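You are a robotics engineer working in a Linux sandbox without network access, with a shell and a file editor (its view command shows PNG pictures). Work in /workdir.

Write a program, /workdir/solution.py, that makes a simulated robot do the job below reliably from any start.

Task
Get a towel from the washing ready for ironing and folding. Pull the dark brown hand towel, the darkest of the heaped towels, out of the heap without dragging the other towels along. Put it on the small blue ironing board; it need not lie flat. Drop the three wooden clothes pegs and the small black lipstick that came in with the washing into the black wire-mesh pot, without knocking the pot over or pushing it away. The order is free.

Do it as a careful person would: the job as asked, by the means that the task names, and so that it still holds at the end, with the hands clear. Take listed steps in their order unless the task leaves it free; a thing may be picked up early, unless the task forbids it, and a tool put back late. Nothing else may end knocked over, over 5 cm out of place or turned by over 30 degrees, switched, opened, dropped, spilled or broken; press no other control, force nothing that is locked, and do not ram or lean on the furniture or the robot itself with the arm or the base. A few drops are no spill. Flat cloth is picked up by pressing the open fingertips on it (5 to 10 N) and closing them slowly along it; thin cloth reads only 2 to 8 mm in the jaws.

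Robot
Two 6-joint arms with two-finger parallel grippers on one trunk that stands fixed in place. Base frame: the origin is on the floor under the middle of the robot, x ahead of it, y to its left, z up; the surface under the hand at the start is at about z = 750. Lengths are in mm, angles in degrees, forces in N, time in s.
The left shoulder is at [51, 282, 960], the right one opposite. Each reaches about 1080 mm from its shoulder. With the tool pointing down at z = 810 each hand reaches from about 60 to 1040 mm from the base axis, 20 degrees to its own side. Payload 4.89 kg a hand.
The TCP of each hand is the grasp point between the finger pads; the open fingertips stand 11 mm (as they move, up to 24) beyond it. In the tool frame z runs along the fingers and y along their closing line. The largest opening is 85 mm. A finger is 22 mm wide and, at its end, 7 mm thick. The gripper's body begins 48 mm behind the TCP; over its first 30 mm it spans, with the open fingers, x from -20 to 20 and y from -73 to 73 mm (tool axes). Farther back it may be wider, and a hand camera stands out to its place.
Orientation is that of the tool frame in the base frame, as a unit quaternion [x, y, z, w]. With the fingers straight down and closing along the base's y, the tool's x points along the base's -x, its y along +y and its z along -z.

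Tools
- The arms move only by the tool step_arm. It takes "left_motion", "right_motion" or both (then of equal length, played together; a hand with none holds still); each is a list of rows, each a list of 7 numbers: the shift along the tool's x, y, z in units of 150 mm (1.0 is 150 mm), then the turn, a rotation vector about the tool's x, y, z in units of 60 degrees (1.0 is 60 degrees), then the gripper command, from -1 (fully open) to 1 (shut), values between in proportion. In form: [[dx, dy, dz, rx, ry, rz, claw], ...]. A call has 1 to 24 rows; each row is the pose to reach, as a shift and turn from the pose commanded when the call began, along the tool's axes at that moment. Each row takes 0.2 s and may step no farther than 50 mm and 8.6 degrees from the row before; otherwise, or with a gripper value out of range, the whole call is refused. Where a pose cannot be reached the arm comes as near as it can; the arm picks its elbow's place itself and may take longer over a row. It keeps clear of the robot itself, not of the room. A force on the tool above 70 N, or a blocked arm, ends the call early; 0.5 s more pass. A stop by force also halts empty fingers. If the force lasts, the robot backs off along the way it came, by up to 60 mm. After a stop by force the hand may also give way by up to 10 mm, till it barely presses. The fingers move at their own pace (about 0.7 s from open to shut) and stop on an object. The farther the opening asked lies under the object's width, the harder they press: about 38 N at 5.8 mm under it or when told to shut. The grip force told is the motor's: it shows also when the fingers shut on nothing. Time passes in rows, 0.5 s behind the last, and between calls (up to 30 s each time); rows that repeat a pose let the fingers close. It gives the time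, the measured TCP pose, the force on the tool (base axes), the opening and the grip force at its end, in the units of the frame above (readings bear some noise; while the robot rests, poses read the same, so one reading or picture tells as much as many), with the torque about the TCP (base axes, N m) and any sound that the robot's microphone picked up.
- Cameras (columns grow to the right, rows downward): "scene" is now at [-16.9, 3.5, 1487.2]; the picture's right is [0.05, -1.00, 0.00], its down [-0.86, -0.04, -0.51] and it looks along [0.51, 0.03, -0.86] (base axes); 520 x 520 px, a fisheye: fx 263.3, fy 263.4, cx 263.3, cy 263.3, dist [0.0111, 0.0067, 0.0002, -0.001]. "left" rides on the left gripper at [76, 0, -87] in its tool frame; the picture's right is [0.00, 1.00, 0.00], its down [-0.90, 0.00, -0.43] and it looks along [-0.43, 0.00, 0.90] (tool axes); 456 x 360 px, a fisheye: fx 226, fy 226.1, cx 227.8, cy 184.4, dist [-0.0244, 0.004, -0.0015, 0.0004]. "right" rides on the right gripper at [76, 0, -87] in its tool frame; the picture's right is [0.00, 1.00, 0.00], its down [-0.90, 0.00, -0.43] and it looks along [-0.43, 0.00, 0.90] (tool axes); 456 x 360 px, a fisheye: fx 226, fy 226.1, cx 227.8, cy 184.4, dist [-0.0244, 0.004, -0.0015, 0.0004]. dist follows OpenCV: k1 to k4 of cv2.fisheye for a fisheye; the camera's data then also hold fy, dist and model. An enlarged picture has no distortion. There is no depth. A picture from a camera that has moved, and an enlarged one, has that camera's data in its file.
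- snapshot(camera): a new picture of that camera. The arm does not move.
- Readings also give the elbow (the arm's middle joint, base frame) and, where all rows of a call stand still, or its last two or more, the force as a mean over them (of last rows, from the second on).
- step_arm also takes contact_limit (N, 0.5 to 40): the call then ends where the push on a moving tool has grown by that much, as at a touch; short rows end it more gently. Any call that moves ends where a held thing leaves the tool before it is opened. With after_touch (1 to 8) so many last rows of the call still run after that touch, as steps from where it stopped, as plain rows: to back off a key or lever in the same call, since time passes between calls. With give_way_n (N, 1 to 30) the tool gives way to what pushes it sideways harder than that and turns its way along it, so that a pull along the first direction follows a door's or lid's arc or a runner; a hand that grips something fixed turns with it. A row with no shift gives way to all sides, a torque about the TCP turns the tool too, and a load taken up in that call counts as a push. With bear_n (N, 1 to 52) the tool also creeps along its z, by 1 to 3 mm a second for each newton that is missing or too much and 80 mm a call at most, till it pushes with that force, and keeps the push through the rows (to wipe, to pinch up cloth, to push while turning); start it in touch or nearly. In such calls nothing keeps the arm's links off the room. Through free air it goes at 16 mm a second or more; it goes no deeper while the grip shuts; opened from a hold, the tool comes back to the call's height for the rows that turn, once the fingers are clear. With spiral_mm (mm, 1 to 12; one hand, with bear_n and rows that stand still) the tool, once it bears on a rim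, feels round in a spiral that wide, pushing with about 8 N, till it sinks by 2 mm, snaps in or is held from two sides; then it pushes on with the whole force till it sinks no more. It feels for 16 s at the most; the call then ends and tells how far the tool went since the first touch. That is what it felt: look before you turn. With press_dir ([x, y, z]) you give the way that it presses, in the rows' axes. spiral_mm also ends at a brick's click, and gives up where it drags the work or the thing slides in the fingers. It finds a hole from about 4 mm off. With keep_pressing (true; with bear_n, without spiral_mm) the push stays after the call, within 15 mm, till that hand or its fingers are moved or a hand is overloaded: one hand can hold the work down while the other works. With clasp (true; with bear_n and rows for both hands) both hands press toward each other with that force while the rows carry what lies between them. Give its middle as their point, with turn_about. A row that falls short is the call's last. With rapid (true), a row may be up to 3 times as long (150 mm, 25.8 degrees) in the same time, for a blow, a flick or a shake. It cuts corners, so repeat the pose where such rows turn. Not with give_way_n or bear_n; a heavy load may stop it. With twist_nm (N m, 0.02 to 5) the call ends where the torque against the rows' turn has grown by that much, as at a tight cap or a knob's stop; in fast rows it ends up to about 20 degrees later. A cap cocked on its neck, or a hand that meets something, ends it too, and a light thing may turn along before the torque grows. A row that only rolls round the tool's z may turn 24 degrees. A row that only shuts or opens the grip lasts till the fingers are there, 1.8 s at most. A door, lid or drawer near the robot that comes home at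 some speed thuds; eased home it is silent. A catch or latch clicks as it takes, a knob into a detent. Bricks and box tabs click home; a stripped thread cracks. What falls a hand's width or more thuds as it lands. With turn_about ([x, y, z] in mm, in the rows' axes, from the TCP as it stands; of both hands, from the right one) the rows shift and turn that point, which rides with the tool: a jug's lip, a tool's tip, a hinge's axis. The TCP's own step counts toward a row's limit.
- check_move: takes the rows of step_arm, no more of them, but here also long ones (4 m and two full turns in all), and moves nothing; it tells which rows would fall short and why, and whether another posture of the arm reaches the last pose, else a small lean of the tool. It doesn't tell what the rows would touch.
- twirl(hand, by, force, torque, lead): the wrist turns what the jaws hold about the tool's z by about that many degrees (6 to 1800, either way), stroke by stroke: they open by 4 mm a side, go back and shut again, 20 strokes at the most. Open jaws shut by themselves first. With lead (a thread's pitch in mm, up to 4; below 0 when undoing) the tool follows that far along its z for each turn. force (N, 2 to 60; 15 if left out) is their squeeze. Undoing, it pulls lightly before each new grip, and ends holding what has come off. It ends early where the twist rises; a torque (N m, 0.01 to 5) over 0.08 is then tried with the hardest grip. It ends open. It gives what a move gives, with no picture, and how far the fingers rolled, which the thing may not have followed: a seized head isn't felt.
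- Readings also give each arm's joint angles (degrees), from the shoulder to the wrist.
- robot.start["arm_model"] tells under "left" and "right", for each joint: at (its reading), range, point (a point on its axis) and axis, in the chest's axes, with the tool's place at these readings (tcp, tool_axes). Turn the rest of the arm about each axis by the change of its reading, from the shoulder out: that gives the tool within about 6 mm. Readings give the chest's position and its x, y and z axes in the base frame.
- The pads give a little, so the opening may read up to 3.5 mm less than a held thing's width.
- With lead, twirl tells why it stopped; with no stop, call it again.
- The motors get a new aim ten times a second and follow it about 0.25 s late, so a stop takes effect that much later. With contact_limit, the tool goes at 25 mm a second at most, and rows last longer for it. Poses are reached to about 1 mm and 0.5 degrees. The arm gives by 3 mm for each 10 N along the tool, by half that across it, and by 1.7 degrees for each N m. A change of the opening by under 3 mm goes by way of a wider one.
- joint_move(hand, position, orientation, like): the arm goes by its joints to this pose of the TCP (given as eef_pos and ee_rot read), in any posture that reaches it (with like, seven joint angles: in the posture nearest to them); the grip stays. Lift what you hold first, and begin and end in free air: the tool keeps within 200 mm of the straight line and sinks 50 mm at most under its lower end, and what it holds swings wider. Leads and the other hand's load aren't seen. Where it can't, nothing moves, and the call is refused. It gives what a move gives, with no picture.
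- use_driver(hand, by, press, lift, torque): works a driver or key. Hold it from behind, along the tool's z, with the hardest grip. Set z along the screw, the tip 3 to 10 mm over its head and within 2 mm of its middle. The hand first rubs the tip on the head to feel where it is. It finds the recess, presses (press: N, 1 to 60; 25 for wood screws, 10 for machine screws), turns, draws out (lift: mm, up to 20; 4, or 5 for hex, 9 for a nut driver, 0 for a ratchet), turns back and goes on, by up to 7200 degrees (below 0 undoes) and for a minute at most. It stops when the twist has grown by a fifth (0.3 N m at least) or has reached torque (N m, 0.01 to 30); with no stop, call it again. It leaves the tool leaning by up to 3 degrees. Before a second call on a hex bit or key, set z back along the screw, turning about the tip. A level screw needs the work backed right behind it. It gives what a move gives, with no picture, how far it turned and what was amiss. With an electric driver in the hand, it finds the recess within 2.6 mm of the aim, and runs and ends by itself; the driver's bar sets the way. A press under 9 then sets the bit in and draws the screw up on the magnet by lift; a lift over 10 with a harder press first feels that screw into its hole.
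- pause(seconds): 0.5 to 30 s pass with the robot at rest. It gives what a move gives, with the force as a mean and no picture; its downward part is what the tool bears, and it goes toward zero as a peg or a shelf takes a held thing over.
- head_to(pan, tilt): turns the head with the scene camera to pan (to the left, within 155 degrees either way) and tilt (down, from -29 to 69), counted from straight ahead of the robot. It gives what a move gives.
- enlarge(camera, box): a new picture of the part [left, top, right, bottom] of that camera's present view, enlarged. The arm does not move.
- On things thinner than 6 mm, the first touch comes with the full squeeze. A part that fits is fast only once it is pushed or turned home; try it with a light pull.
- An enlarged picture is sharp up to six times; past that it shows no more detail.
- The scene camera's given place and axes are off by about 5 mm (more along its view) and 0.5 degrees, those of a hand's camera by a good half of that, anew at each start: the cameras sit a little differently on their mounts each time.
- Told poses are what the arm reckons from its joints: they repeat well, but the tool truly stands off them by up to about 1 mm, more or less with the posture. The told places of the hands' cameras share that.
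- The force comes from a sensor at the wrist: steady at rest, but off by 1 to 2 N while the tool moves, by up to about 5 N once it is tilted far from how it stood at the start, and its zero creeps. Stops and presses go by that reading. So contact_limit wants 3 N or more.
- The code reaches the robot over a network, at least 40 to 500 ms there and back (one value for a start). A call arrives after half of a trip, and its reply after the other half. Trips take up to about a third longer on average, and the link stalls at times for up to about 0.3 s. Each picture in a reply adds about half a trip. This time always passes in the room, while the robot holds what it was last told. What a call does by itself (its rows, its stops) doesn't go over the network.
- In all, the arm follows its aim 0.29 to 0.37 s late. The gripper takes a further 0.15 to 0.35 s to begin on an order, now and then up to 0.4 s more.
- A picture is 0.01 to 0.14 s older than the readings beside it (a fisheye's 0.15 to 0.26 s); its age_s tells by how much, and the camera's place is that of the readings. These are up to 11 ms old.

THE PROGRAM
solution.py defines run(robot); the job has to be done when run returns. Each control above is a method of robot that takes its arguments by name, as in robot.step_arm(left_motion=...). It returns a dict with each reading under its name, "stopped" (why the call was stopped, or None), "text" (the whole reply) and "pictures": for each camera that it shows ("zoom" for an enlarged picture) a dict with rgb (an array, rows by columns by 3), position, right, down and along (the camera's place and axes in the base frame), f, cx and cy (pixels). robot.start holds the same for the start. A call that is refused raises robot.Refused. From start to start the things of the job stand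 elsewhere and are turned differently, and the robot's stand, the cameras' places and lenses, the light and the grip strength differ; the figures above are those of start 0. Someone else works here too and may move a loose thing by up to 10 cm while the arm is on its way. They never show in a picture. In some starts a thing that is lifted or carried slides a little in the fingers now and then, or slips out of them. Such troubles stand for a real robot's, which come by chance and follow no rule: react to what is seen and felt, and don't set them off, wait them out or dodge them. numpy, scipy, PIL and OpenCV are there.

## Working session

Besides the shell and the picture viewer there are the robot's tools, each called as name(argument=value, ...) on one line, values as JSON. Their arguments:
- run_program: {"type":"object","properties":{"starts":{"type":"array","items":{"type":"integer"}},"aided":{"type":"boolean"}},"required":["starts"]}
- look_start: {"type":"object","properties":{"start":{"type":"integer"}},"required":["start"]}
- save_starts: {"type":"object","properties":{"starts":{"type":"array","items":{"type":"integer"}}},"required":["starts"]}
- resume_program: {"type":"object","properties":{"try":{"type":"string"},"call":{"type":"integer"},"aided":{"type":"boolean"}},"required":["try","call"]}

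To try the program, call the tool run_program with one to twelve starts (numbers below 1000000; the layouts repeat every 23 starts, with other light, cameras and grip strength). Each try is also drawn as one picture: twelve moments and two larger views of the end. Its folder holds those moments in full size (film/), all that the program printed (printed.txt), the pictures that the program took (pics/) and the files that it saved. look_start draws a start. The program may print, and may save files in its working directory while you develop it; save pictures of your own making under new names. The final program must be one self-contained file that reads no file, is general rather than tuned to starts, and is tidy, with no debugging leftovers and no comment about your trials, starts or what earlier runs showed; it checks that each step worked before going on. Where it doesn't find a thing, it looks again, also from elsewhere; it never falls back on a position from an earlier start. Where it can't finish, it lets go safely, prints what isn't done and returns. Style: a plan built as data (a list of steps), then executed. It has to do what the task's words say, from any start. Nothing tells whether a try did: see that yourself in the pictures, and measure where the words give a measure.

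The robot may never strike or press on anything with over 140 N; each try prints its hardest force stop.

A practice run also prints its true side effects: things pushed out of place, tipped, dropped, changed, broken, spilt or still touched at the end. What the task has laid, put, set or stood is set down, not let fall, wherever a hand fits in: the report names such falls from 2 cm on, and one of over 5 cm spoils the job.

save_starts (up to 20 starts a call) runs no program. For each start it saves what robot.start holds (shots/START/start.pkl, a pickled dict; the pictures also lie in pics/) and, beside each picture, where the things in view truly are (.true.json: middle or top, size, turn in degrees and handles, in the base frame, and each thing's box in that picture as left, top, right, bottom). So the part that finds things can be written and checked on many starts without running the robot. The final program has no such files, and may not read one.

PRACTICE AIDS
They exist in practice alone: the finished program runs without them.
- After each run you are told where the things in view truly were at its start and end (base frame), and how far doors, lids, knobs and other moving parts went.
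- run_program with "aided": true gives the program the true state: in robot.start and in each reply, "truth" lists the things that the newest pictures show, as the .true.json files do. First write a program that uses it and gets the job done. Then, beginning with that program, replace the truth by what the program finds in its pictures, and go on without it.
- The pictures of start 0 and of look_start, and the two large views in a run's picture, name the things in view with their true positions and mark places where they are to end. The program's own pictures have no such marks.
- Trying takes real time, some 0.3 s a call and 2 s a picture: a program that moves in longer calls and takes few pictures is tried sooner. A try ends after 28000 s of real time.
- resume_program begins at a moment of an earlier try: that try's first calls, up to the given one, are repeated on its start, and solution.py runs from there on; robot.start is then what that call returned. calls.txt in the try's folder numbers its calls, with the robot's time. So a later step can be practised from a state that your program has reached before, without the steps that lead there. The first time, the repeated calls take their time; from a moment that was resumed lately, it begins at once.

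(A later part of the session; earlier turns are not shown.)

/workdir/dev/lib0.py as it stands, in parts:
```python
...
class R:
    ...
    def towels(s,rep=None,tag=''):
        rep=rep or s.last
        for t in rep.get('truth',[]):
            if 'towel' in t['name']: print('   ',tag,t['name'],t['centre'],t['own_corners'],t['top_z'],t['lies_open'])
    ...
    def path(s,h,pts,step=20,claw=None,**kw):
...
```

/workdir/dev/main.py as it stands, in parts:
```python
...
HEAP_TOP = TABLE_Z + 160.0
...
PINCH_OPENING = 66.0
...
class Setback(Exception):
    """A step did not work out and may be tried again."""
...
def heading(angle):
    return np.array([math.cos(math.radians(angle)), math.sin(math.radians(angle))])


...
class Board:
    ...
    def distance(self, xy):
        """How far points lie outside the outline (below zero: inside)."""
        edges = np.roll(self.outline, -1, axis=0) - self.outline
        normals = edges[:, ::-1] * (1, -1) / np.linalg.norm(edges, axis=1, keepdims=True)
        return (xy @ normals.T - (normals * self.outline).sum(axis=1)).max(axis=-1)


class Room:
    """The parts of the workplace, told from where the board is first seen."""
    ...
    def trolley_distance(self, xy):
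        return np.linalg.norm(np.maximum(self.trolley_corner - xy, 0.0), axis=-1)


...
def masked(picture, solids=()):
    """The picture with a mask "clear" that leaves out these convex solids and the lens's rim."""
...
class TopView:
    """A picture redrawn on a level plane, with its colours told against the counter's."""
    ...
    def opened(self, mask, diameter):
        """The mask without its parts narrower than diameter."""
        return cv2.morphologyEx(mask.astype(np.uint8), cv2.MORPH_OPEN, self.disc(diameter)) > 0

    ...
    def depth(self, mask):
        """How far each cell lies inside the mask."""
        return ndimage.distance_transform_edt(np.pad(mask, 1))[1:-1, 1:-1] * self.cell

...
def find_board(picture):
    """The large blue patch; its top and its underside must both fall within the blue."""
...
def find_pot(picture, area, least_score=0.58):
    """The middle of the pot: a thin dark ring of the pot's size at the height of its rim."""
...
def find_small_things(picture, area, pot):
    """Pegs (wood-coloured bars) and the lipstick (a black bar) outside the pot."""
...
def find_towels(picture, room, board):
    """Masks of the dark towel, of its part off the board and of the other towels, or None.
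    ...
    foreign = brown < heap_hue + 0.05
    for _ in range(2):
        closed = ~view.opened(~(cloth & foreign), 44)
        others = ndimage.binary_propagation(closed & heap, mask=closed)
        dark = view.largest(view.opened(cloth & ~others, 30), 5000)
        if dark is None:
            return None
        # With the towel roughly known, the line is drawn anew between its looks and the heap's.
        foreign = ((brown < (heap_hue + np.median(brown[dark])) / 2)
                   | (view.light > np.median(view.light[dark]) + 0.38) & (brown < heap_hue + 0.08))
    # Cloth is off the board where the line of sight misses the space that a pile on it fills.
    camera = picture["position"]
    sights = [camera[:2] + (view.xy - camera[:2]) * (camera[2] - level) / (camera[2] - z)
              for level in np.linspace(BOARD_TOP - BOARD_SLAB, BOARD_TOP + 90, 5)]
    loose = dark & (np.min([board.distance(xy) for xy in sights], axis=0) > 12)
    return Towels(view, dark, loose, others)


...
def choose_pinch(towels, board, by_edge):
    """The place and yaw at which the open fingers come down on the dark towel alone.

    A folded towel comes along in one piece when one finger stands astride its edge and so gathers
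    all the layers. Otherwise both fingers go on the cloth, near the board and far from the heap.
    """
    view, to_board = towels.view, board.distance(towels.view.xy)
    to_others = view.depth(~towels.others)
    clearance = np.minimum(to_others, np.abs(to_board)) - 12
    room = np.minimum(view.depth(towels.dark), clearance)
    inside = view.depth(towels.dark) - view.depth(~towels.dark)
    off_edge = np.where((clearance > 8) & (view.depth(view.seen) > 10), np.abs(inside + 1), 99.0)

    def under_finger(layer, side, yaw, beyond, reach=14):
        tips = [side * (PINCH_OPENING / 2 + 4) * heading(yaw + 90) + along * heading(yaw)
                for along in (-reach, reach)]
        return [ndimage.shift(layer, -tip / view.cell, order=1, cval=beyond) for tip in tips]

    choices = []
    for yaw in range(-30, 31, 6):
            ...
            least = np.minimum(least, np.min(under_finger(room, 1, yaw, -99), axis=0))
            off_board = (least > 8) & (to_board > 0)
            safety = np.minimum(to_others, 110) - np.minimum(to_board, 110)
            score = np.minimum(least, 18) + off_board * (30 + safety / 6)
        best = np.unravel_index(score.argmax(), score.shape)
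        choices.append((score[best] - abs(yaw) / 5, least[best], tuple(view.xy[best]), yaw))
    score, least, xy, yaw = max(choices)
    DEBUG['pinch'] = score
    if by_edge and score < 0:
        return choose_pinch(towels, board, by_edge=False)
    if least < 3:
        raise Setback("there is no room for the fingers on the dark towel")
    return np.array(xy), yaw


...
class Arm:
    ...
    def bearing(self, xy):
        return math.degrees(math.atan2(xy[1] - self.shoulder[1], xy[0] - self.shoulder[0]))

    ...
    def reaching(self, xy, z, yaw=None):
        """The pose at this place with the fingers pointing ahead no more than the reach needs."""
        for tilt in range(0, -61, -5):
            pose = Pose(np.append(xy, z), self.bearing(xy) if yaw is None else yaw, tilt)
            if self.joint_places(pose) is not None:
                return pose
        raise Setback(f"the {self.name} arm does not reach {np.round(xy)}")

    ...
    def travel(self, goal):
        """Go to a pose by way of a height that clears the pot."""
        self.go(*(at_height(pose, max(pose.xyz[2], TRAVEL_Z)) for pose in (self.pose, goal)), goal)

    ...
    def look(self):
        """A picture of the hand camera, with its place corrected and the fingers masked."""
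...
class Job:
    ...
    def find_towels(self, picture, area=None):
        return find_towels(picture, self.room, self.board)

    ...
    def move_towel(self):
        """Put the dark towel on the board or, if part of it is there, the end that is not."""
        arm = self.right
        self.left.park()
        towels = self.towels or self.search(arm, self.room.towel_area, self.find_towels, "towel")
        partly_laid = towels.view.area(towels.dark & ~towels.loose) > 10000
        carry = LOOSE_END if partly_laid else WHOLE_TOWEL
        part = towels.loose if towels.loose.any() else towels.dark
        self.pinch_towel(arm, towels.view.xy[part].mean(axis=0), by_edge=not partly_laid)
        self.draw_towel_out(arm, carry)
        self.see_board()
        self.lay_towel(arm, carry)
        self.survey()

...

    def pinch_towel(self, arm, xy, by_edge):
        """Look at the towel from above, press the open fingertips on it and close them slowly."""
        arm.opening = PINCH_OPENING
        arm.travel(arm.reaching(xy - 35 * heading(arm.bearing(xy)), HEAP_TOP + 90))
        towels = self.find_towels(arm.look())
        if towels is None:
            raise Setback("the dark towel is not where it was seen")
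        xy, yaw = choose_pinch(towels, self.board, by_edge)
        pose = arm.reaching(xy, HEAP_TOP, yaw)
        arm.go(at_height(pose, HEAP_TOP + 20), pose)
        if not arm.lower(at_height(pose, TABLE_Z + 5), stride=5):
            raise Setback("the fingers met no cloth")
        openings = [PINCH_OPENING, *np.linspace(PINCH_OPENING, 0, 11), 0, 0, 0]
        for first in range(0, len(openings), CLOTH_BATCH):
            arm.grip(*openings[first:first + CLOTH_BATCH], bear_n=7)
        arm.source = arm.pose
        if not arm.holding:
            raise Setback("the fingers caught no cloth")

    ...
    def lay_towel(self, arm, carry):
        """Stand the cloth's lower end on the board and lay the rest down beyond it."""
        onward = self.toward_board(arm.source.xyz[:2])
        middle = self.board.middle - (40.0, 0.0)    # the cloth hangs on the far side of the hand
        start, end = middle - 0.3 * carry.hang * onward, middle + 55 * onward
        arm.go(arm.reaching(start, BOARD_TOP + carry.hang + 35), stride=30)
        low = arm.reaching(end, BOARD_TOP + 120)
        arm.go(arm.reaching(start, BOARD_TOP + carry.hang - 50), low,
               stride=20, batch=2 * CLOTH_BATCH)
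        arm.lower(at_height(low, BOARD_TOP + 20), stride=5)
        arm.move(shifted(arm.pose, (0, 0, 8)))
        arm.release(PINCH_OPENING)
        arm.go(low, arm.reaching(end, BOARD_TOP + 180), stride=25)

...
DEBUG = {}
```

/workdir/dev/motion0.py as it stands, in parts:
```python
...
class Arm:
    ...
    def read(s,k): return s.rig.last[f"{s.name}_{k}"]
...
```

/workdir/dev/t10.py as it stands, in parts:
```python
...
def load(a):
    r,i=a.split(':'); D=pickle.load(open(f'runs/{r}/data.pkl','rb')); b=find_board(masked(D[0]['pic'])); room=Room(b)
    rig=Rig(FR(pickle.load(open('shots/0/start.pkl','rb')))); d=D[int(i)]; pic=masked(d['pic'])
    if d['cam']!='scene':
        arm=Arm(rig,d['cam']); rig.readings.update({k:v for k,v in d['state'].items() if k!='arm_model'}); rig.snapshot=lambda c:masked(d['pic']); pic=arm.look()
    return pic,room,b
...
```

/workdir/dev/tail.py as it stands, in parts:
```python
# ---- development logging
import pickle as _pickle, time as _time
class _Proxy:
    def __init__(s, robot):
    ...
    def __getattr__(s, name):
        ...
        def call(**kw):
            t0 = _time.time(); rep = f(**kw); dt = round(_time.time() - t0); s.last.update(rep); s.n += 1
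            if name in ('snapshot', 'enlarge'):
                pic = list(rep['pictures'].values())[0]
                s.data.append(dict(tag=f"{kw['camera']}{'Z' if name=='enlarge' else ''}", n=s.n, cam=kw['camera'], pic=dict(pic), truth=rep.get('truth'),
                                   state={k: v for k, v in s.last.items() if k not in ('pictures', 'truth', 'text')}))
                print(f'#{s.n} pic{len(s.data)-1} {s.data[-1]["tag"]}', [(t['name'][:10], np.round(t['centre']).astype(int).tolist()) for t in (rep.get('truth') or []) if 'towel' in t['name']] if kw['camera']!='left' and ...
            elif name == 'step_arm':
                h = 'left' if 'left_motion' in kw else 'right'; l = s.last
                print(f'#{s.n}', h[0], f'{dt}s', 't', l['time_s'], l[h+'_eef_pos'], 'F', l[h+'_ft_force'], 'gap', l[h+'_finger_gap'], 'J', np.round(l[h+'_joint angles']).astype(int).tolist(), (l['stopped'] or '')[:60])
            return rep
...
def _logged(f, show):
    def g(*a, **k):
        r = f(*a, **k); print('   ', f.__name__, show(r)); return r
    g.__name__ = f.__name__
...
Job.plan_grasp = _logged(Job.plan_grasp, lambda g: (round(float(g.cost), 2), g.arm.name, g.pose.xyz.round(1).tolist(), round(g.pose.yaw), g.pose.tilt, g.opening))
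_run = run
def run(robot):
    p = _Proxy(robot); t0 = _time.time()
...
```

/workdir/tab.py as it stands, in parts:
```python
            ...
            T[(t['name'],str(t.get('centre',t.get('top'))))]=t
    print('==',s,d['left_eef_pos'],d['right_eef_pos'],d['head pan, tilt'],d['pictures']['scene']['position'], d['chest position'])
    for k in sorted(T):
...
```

View /workdir/v/a.png

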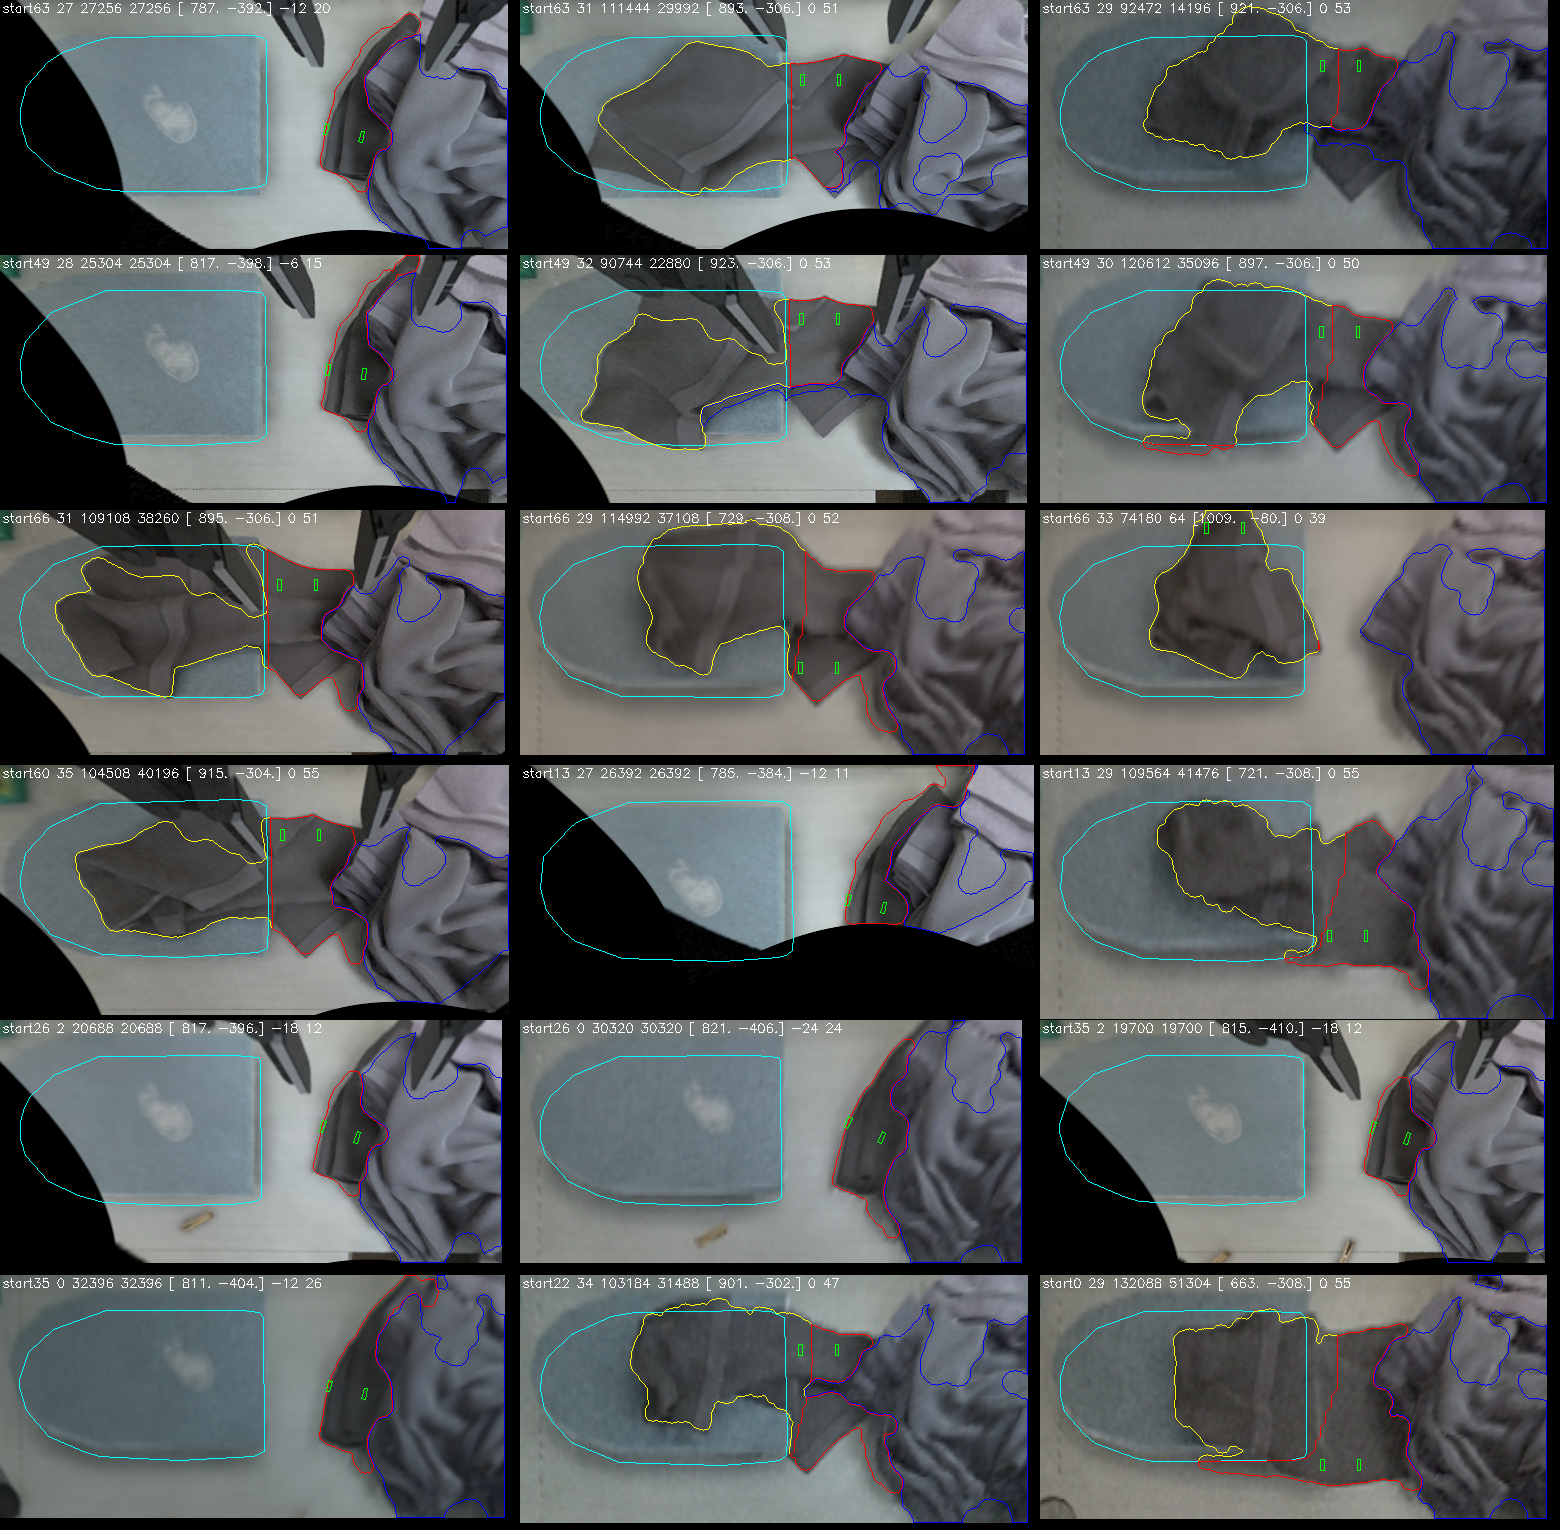

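```bash
cd /workdir && python - <<'EOF'
s=open('dev/main.py').read()
def rep(a,b,n=1):
    global s
    assert s.count(a)==n,(a,s.count(a))
    s=s.replace(a,b)
rep('''    inside = view.depth(towels.dark) - view.depth(~towels.dark)
''','''    unshaded = towels.dark & (view.light < np.median(view.light[towels.dark]) / 2)
    inside = view.depth(unshaded) - view.depth(~unshaded)
''')
open('dev/main.py','w').write(s)
EOF
cat > dev/t11.py <<'EOF'
import sys; sys.path.insert(0,'dev')
from t10 import *
import glob,json
def stand(n):
    for s in (n%23,n%23+23):
        for f in glob.glob(f'shots/{s}/pics/*.true.json'):
            T=json.load(open(f)); T=T if isinstance(T,list) else T.get('things',T)
            for t in T:
                if 'dark brown' in t['name']: return np.round((np.array(t['centre'][:2])-(838,-501))/50)*50
for r in sorted(glob.glob(sys.argv[1])):
    D=pickle.load(open(r+'/data.pkl','rb')); i=[k for k,d in enumerate(D) if d['cam']=='right'][0]
    pic,room,b=load(f'{r[5:]}:{i}'); d=stand(int(r.split('start')[1]))
    t=find_towels(pic,room,b); xy,yaw=choose_pinch(t,b,True); f=xy+37*heading(yaw+90)-d
    print(r[5:],(xy-d).round(),yaw,'off',round(f[1]-np.interp(f[0],[740,770,800,830,860],[-365,-368,-373.5,-385,-400]),1),'score',round(DEBUG['pinch']))
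EOF
python dev/t11.py 'runs/00[789]_*'
cat > dev/t12.py <<'EOF'
import sys; sys.path.insert(0,'dev')
from t8 import *
import glob,importlib.util
sp=importlib.util.spec_from_file_location('old','dev/solution_008.py'); old=importlib.util.module_from_spec(sp); sp.loader.exec_module(old)
import io,contextlib
n=0
for r in sorted(glob.glob('runs/00[89]_*')):
    D=pickle.load(open(r+'/data.pkl','rb'))[:40]; b=find_board(masked(D[0]['pic'])); room=Room(b)
    with contextlib.redirect_stdout(io.StringIO()): b0=old.find_board(masked(D[0]['pic']))
    if np.abs(np.r_[b.low-b0.low,b.high-b0.high]).max()>6: print(r,'board',b.low,b.high,b0.low,b0.high)
    for i,d in enumerate(D):
        if d['tag']!='sceneZ': continue
        pic=masked(d['pic']); pot=find_pot(pic,room.counter); n+=1
        ok=lambda T:sorted((t.kind.name[:3],*np.round(t.xy/15)) for t in T if room.trolley_distance(t.xy)>50 and b.distance(t.xy)>5)
        A=ok(find_small_things(pic,room.counter,pot))
        with contextlib.redirect_stdout(io.StringIO()): B=ok(old.find_small_things(pic,room.counter,pot))
        if pot is None or [a[0] for a in A]!=[a[0] for a in B]: print(r,i,pot,A,B)
print(n,'compared')
EOF
python dev/t12.py
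```

```text
007_start0 [ 768. -398.] -6 off 7.1 score 24
007_start13 [ 795. -400.] -12 off 10.2 score 9
007_start22 [ 782. -399.] -12 off 8.9 score 34
75 comparedTraceback (most recent call last):
  File "/workdir/dev/t11.py", line 13, in <module>
    t=find_towels(pic,room,b); xy,yaw=choose_pinch(t,b,True); f=xy+37*heading(yaw+90)-d
                                      ~~~~~~~~~~~~^^^^^^^^^^
  File "/workdir/dev/main.py", line 467, in choose_pinch
    return choose_pinch(towels, board, by_edge=False)
  File "/workdir/dev/main.py", line 469, in choose_pinch
    raise Setback("there is no room for the fingers on the dark towel")
main.Setback: there is no room for the fingers on the dark towel
```

```bash
cd /workdir && python - <<'EOF'
import pickle
D=pickle.load(open('runs/007_start7/data.pkl','rb'))
print([(k,d['state']['right_eef_pos']) for k,d in enumerate(D) if d['cam']=='right'])
s=open('dev/t11.py').read()
s=s.replace("t=find_towels(pic,room,b); xy,yaw=choose_pinch(t,b,True); f=","t=find_towels(pic,room,b)\n    try: xy,yaw=choose_pinch(t,b,True)\n    except Setback as e: print(r,i,e); continue\n    f=")
open('dev/t11.py','w').write(s)
EOF
python dev/t11.py 'runs/00[789]_*'; python dev/t8.py 007_start7:35,0,37
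```

```text
[(35, [912.3, -325.0, 981.0]), (41, [622.4, -324.8, 980.0])]
007_start0 [ 768. -398.] -6 off 7.1 score 24
007_start13 [ 795. -400.] -12 off 10.2 score 9
007_start22 [ 782. -399.] -12 off 8.9 score 34
runs/007_start7 35 there is no room for the fingers on the dark towel
008_start48 [ 798. -404.] -12 off 7.4 score 14
008_start49 [ 801. -406.] -12 off 7.0 score 12
008_start51 [ 796. -401.] -12 off 10.1 score 15
008_start55 [ 796. -399.] -12 off 12.1 score 11
008_start57 [ 801. -402.] -12 off 11.5 score 13
008_start60 [ 793. -407.] -12 off 3.0 score 10
008_start63 [ 787. -403.] -12 off 5.7 score 16
008_start66 [ 797. -406.] -12 off 5.0 score 12
009_start24 [ 802. -398.] -18 off 15.3 score 13
009_start25 [ 804. -403.] -18 off 11.4 score 7
009_start26 [ 802. -410.] -12 off 3.9 score 7
009_start27 [ 797. -408.] -12 off 3.5 score 8
009_start28 [ 805. -408.] -18 off 7.5 score 9
009_start29 [ 796. -405.] -12 off 6.1 score 12
009_start30 [ 802. -408.] -18 off 6.5 score 11
009_start31 [ 802. -406.] -18 off 7.1 score 11
009_start32 [ 802. -406.] -18 off 8.3 score 12
009_start33 [ 800. -408.] -18 off 4.8 score 10
009_start34 [ 807. -402.] -18 off 13.3 score 8
009_start35 [ 802. -408.] -18 off 5.3 score 8
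```

View /workdir/v/a.png

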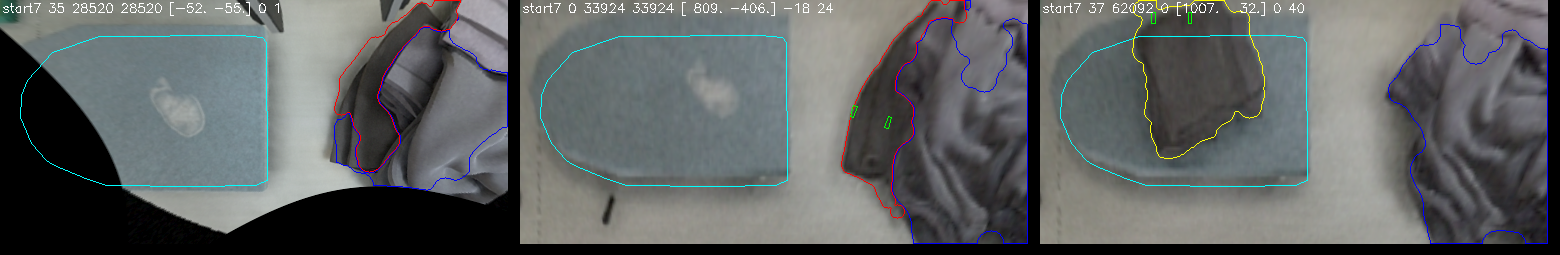

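```bash
cd /workdir && cat > dev/t13.py <<'EOF'
import sys; sys.path.insert(0,'dev')
from t10 import *
import glob
from t11s import stand
# feature values at known places: outer fold, top layer, slate edge, mauve corner
for r in sorted(glob.glob('runs/00[789]_*')):
    D=pickle.load(open(r+'/data.pkl','rb')); i=[k for k,d in enumerate(D) if d['cam']=='right'][0]
    pic,room,b=load(f'{r[5:]}:{i}'); d=stand(int(r.split('start')[1]))
    v=TopView(pic,770,room.towel_area,2.0,3.5,room.heap_y+130)
    blue=(v.warmth<-0.13)&(v.purple<0); cloth=v.opened((v.light<-0.45)&~blue,26)
    sm=partial(ndimage.gaussian_filter,sigma=4.5); br=sm(cloth*(v.warmth-v.purple+0.07*v.light))/(sm(cloth*1.)+1e-6)
    heap=cloth&(v.xy[...,1]<room.heap_y); hh=np.median(br[heap])
    at=lambda L,p:float(L[tuple(((np.array(p)+d-v.xy[0,0])/2).astype(int))])
    t=find_towels(pic,room,b)
    print(r[5:],f'heap {hh:.2f} dark {np.median(br[t.dark])-hh:.2f} {np.median(v.light[t.dark]):.2f}',*(f'| {n} {at(br,p)-hh:.2f} {at(v.light,p):.2f}' for n,p in (('fold',(760,-378)),('top',(790,-430)),('slate',(780,-520)),('slate2',(720,-480)))))
EOF
sed -n '1,9p' dev/t11.py > dev/t11s.py; python dev/t13.py
```

```text
007_start0 heap -0.17 dark 0.11 -1.53 | fold 0.04 -1.12 | top 0.07 -1.63 | slate 0.03 -2.13 | slate2 -0.01 -1.28
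007_start13 heap -0.18 dark 0.10 -1.39 | fold 0.03 -1.07 | top 0.07 -1.82 | slate 0.02 -1.31 | slate2 0.03 0.00
007_start22 heap -0.20 dark 0.11 -1.52 | fold 0.08 -1.09 | top 0.09 -1.28 | slate 0.08 -1.71 | slate2 0.05 -1.41
007_start7 heap -0.18 dark 0.11 -1.58 | fold 0.04 -1.04 | top 0.07 -1.67 | slate 0.05 -1.88 | slate2 0.01 -1.42
008_start48 heap -0.24 dark 0.14 -1.46 | fold 0.09 -1.17 | top 0.15 -1.79 | slate 0.04 -0.74 | slate2 -0.03 -0.97
008_start49 heap -0.22 dark 0.14 -1.49 | fold 0.10 -1.13 | top 0.15 -1.87 | slate 0.02 -0.71 | slate2 -0.03 -1.16
008_start51 heap -0.21 dark 0.15 -1.48 | fold 0.10 -1.47 | top 0.15 -1.71 | slate 0.01 -0.76 | slate2 0.01 -1.53
008_start55 heap -0.23 dark 0.15 -1.44 | fold 0.11 -1.52 | top 0.16 -1.63 | slate 0.03 -0.70 | slate2 0.00 -1.32
008_start57 heap -0.22 dark 0.13 -1.57 | fold 0.09 -1.64 | top 0.14 -1.72 | slate 0.04 -0.67 | slate2 -0.01 -1.40
008_start60 heap -0.24 dark 0.15 -1.55 | fold 0.10 -1.18 | top 0.18 -1.92 | slate 0.02 -0.72 | slate2 -0.02 -1.31
008_start63 heap -0.22 dark 0.13 -1.46 | fold 0.08 -1.25 | top 0.13 -1.82 | slate 0.03 -0.74 | slate2 -0.02 -1.61
008_start66 heap -0.23 dark 0.15 -1.62 | fold 0.10 -1.23 | top 0.17 -1.81 | slate 0.03 -0.70 | slate2 -0.02 -1.42
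009_start24 heap -0.23 dark 0.14 -1.52 | fold 0.09 -1.61 | top 0.17 -1.81 | slate 0.03 -0.61 | slate2 -0.02 -1.58
009_start25 heap -0.24 dark 0.14 -1.52 | fold 0.10 -1.58 | top 0.16 -2.02 | slate 0.03 -0.65 | slate2 -0.02 -1.49
009_start26 heap -0.24 dark 0.14 -1.54 | fold 0.10 -1.16 | top 0.15 -1.74 | slate 0.04 -0.69 | slate2 -0.02 -1.09
009_start27 heap -0.22 dark 0.13 -1.53 | fold 0.09 -1.12 | top 0.15 -1.84 | slate 0.03 -0.69 | slate2 -0.03 -0.86
009_start28 heap -0.22 dark 0.14 -1.56 | fold 0.10 -1.34 | top 0.17 -1.80 | slate 0.03 -0.66 | slate2 -0.03 -1.43
009_start29 heap -0.22 dark 0.15 -1.62 | fold 0.11 -1.31 | top 0.17 -1.83 | slate 0.04 -0.71 | slate2 -0.03 -1.23
009_start30 heap -0.23 dark 0.14 -1.55 | fold 0.10 -1.27 | top 0.16 -1.91 | slate 0.02 -0.66 | slate2 -0.02 -1.05
009_start31 heap -0.23 dark 0.14 -1.58 | fold 0.10 -1.21 | top 0.16 -1.81 | slate 0.04 -0.69 | slate2 -0.03 -0.93
009_start32 heap -0.21 dark 0.15 -1.45 | fold 0.10 -1.32 | top 0.16 -1.76 | slate 0.03 -0.69 | slate2 -0.02 -1.30
009_start33 heap -0.22 dark 0.14 -1.58 | fold 0.10 -1.22 | top 0.16 -1.85 | slate 0.04 -0.75 | slate2 -0.03 -1.07
009_start34 heap -0.24 dark 0.13 -1.50 | fold 0.08 -1.57 | top 0.16 -2.01 | slate 0.03 -0.56 | slate2 -0.01 -1.58
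009_start35 heap -0.24 dark 0.15 -1.54 | fold 0.12 -1.24 | top 0.18 -1.82 | slate 0.04 -0.62 | slate2 -0.02 -1.39
```

```bash
cd /workdir && python - <<'EOF'
s=open('dev/main.py').read()
def rep(a,b,n=1):
    global s
    assert s.count(a)==n,(a,s.count(a))
    s=s.replace(a,b)
rep('''        foreign = ((brown < (heap_hue + np.median(brown[dark])) / 2)
                   | (view.light > np.median(view.light[dark]) + 0.38) & (brown < heap_hue + 0.08))
''','''        pale = view.light > np.median(view.light[dark]) + 0.55
        share = np.where(pale, 0.6, 0.42)
        foreign = brown < (1 - share) * heap_hue + share * np.median(brown[dark])
''')
rep("np.abs(inside + 1), 99.0)","np.abs(inside + 5), 99.0)")
rep('''    """The place and yaw at which the open fingers come down on the dark towel alone.

    A folded towel comes along in one piece when one finger stands astride its edge and so gathers
    all the layers. Otherwise both fingers go on the cloth, near the board and far from the heap.''',
'''    """The place and yaw at which the open fingers come down on the dark towel alone, or None.

    A folded towel comes along in one piece when one finger starts at its very edge and so gathers
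    all the layers. Otherwise both fingers go on the cloth, near the board and far from the heap.''')
rep('''    if by_edge and score < 0:
        return choose_pinch(towels, board, by_edge=False)
    if least < 3:
        raise Setback("there is no room for the fingers on the dark towel")
    return np.array(xy), yaw
''','''    return (np.array(xy), yaw) if score > -12 and least > 3 else None
''')
old=s[s.index("    def pinch_towel(self, arm, xy, by_edge):"):s.index("        pose = arm.reaching(xy, HEAP_TOP, yaw)")]
rep(old,'''    def find_pinch(self, arm, xy, by_edge):
        """Look at the towel from several places until there is a spot to pinch."""
        arm.opening = PINCH_OPENING
        for back, edge in ((60, by_edge), (115, by_edge), (85, False), (20, False)):
            arm.travel(arm.reaching(xy - back * heading(arm.bearing(xy)), HEAP_TOP + 90))
            towels = self.find_towels(arm.look())
            pinch = towels and choose_pinch(towels, self.board, edge)
            if pinch:
                return pinch
        raise Setback("no free part of the dark towel is to be seen")

    def pinch_towel(self, arm, xy, yaw):
        """Press the open fingertips on the cloth and close them slowly."""
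''')
rep('''        self.pinch_towel(arm, towels.view.xy[part].mean(axis=0), by_edge=not partly_laid)
''','''        xy, yaw = self.find_pinch(arm, towels.view.xy[part].mean(axis=0), by_edge=not partly_laid)
        self.pinch_towel(arm, xy, yaw)
''')
rep("middle = self.board.middle - (40.0, 0.0)    #","middle = self.board.middle - (30.0, 0.0)    #")
open('dev/main.py','w').write(s)
t=open('dev/tail.py').read()
t=t.replace("import pickle as _pickle, time as _time\n","""import pickle as _pickle, time as _time, builtins as _b
def _log(*a):
    with open('log.txt', 'a') as f: _b.print(*a, file=f)
""")
t=t.replace("print(f'#","_log(f'#").replace("print('   ',","_log('   ',")
t=t.replace("_run = run\n","def print(*a):\n    _log(*a); _b.print(*a)\n_run = run\n")
open('dev/tail.py','w').write(t)
for f in ('dev/t8.py','dev/t11.py'):
    t=open(f).read().replace("except Setback","except TypeError"); open(f,'w').write(t)
EOF
python dev/t11.py 'runs/00[789]_*' | awk '{printf "%s %s %s | ", $1,$(NF-2),$NF} END{print ""}'; python dev/t8.py 008_start63:27,31,29 008_start49:32,30,34 008_start66:31 007_start7:35 007_start13:27 009_start35:2 007_start22:34 008_start60:35
```

```text
007_start0 9.5 31 | 007_start13 14.2 15 | 007_start22 12.6 34 | 007_start7 7.5 35 | 008_start48 10.6 21 | 008_start49 11.0 18 | 008_start51 14.1 21 | 008_start55 14.1 18 | 008_start57 16.0 21 | 008_start60 7.0 17 | 008_start63 9.7 22 | 008_start66 8.2 19 | 009_start24 16.6 20 | 009_start25 14.6 13 | 009_start26 8.7 15 | 009_start27 9.5 17 | 009_start28 10.7 15 | 009_start29 10.1 19 | 009_start30 10.5 17 | 009_start31 9.2 18 | 009_start32 12.4 19 | 009_start33 9.5 17 | 009_start34 17.3 14 | 009_start35 9.3 15 | 
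```

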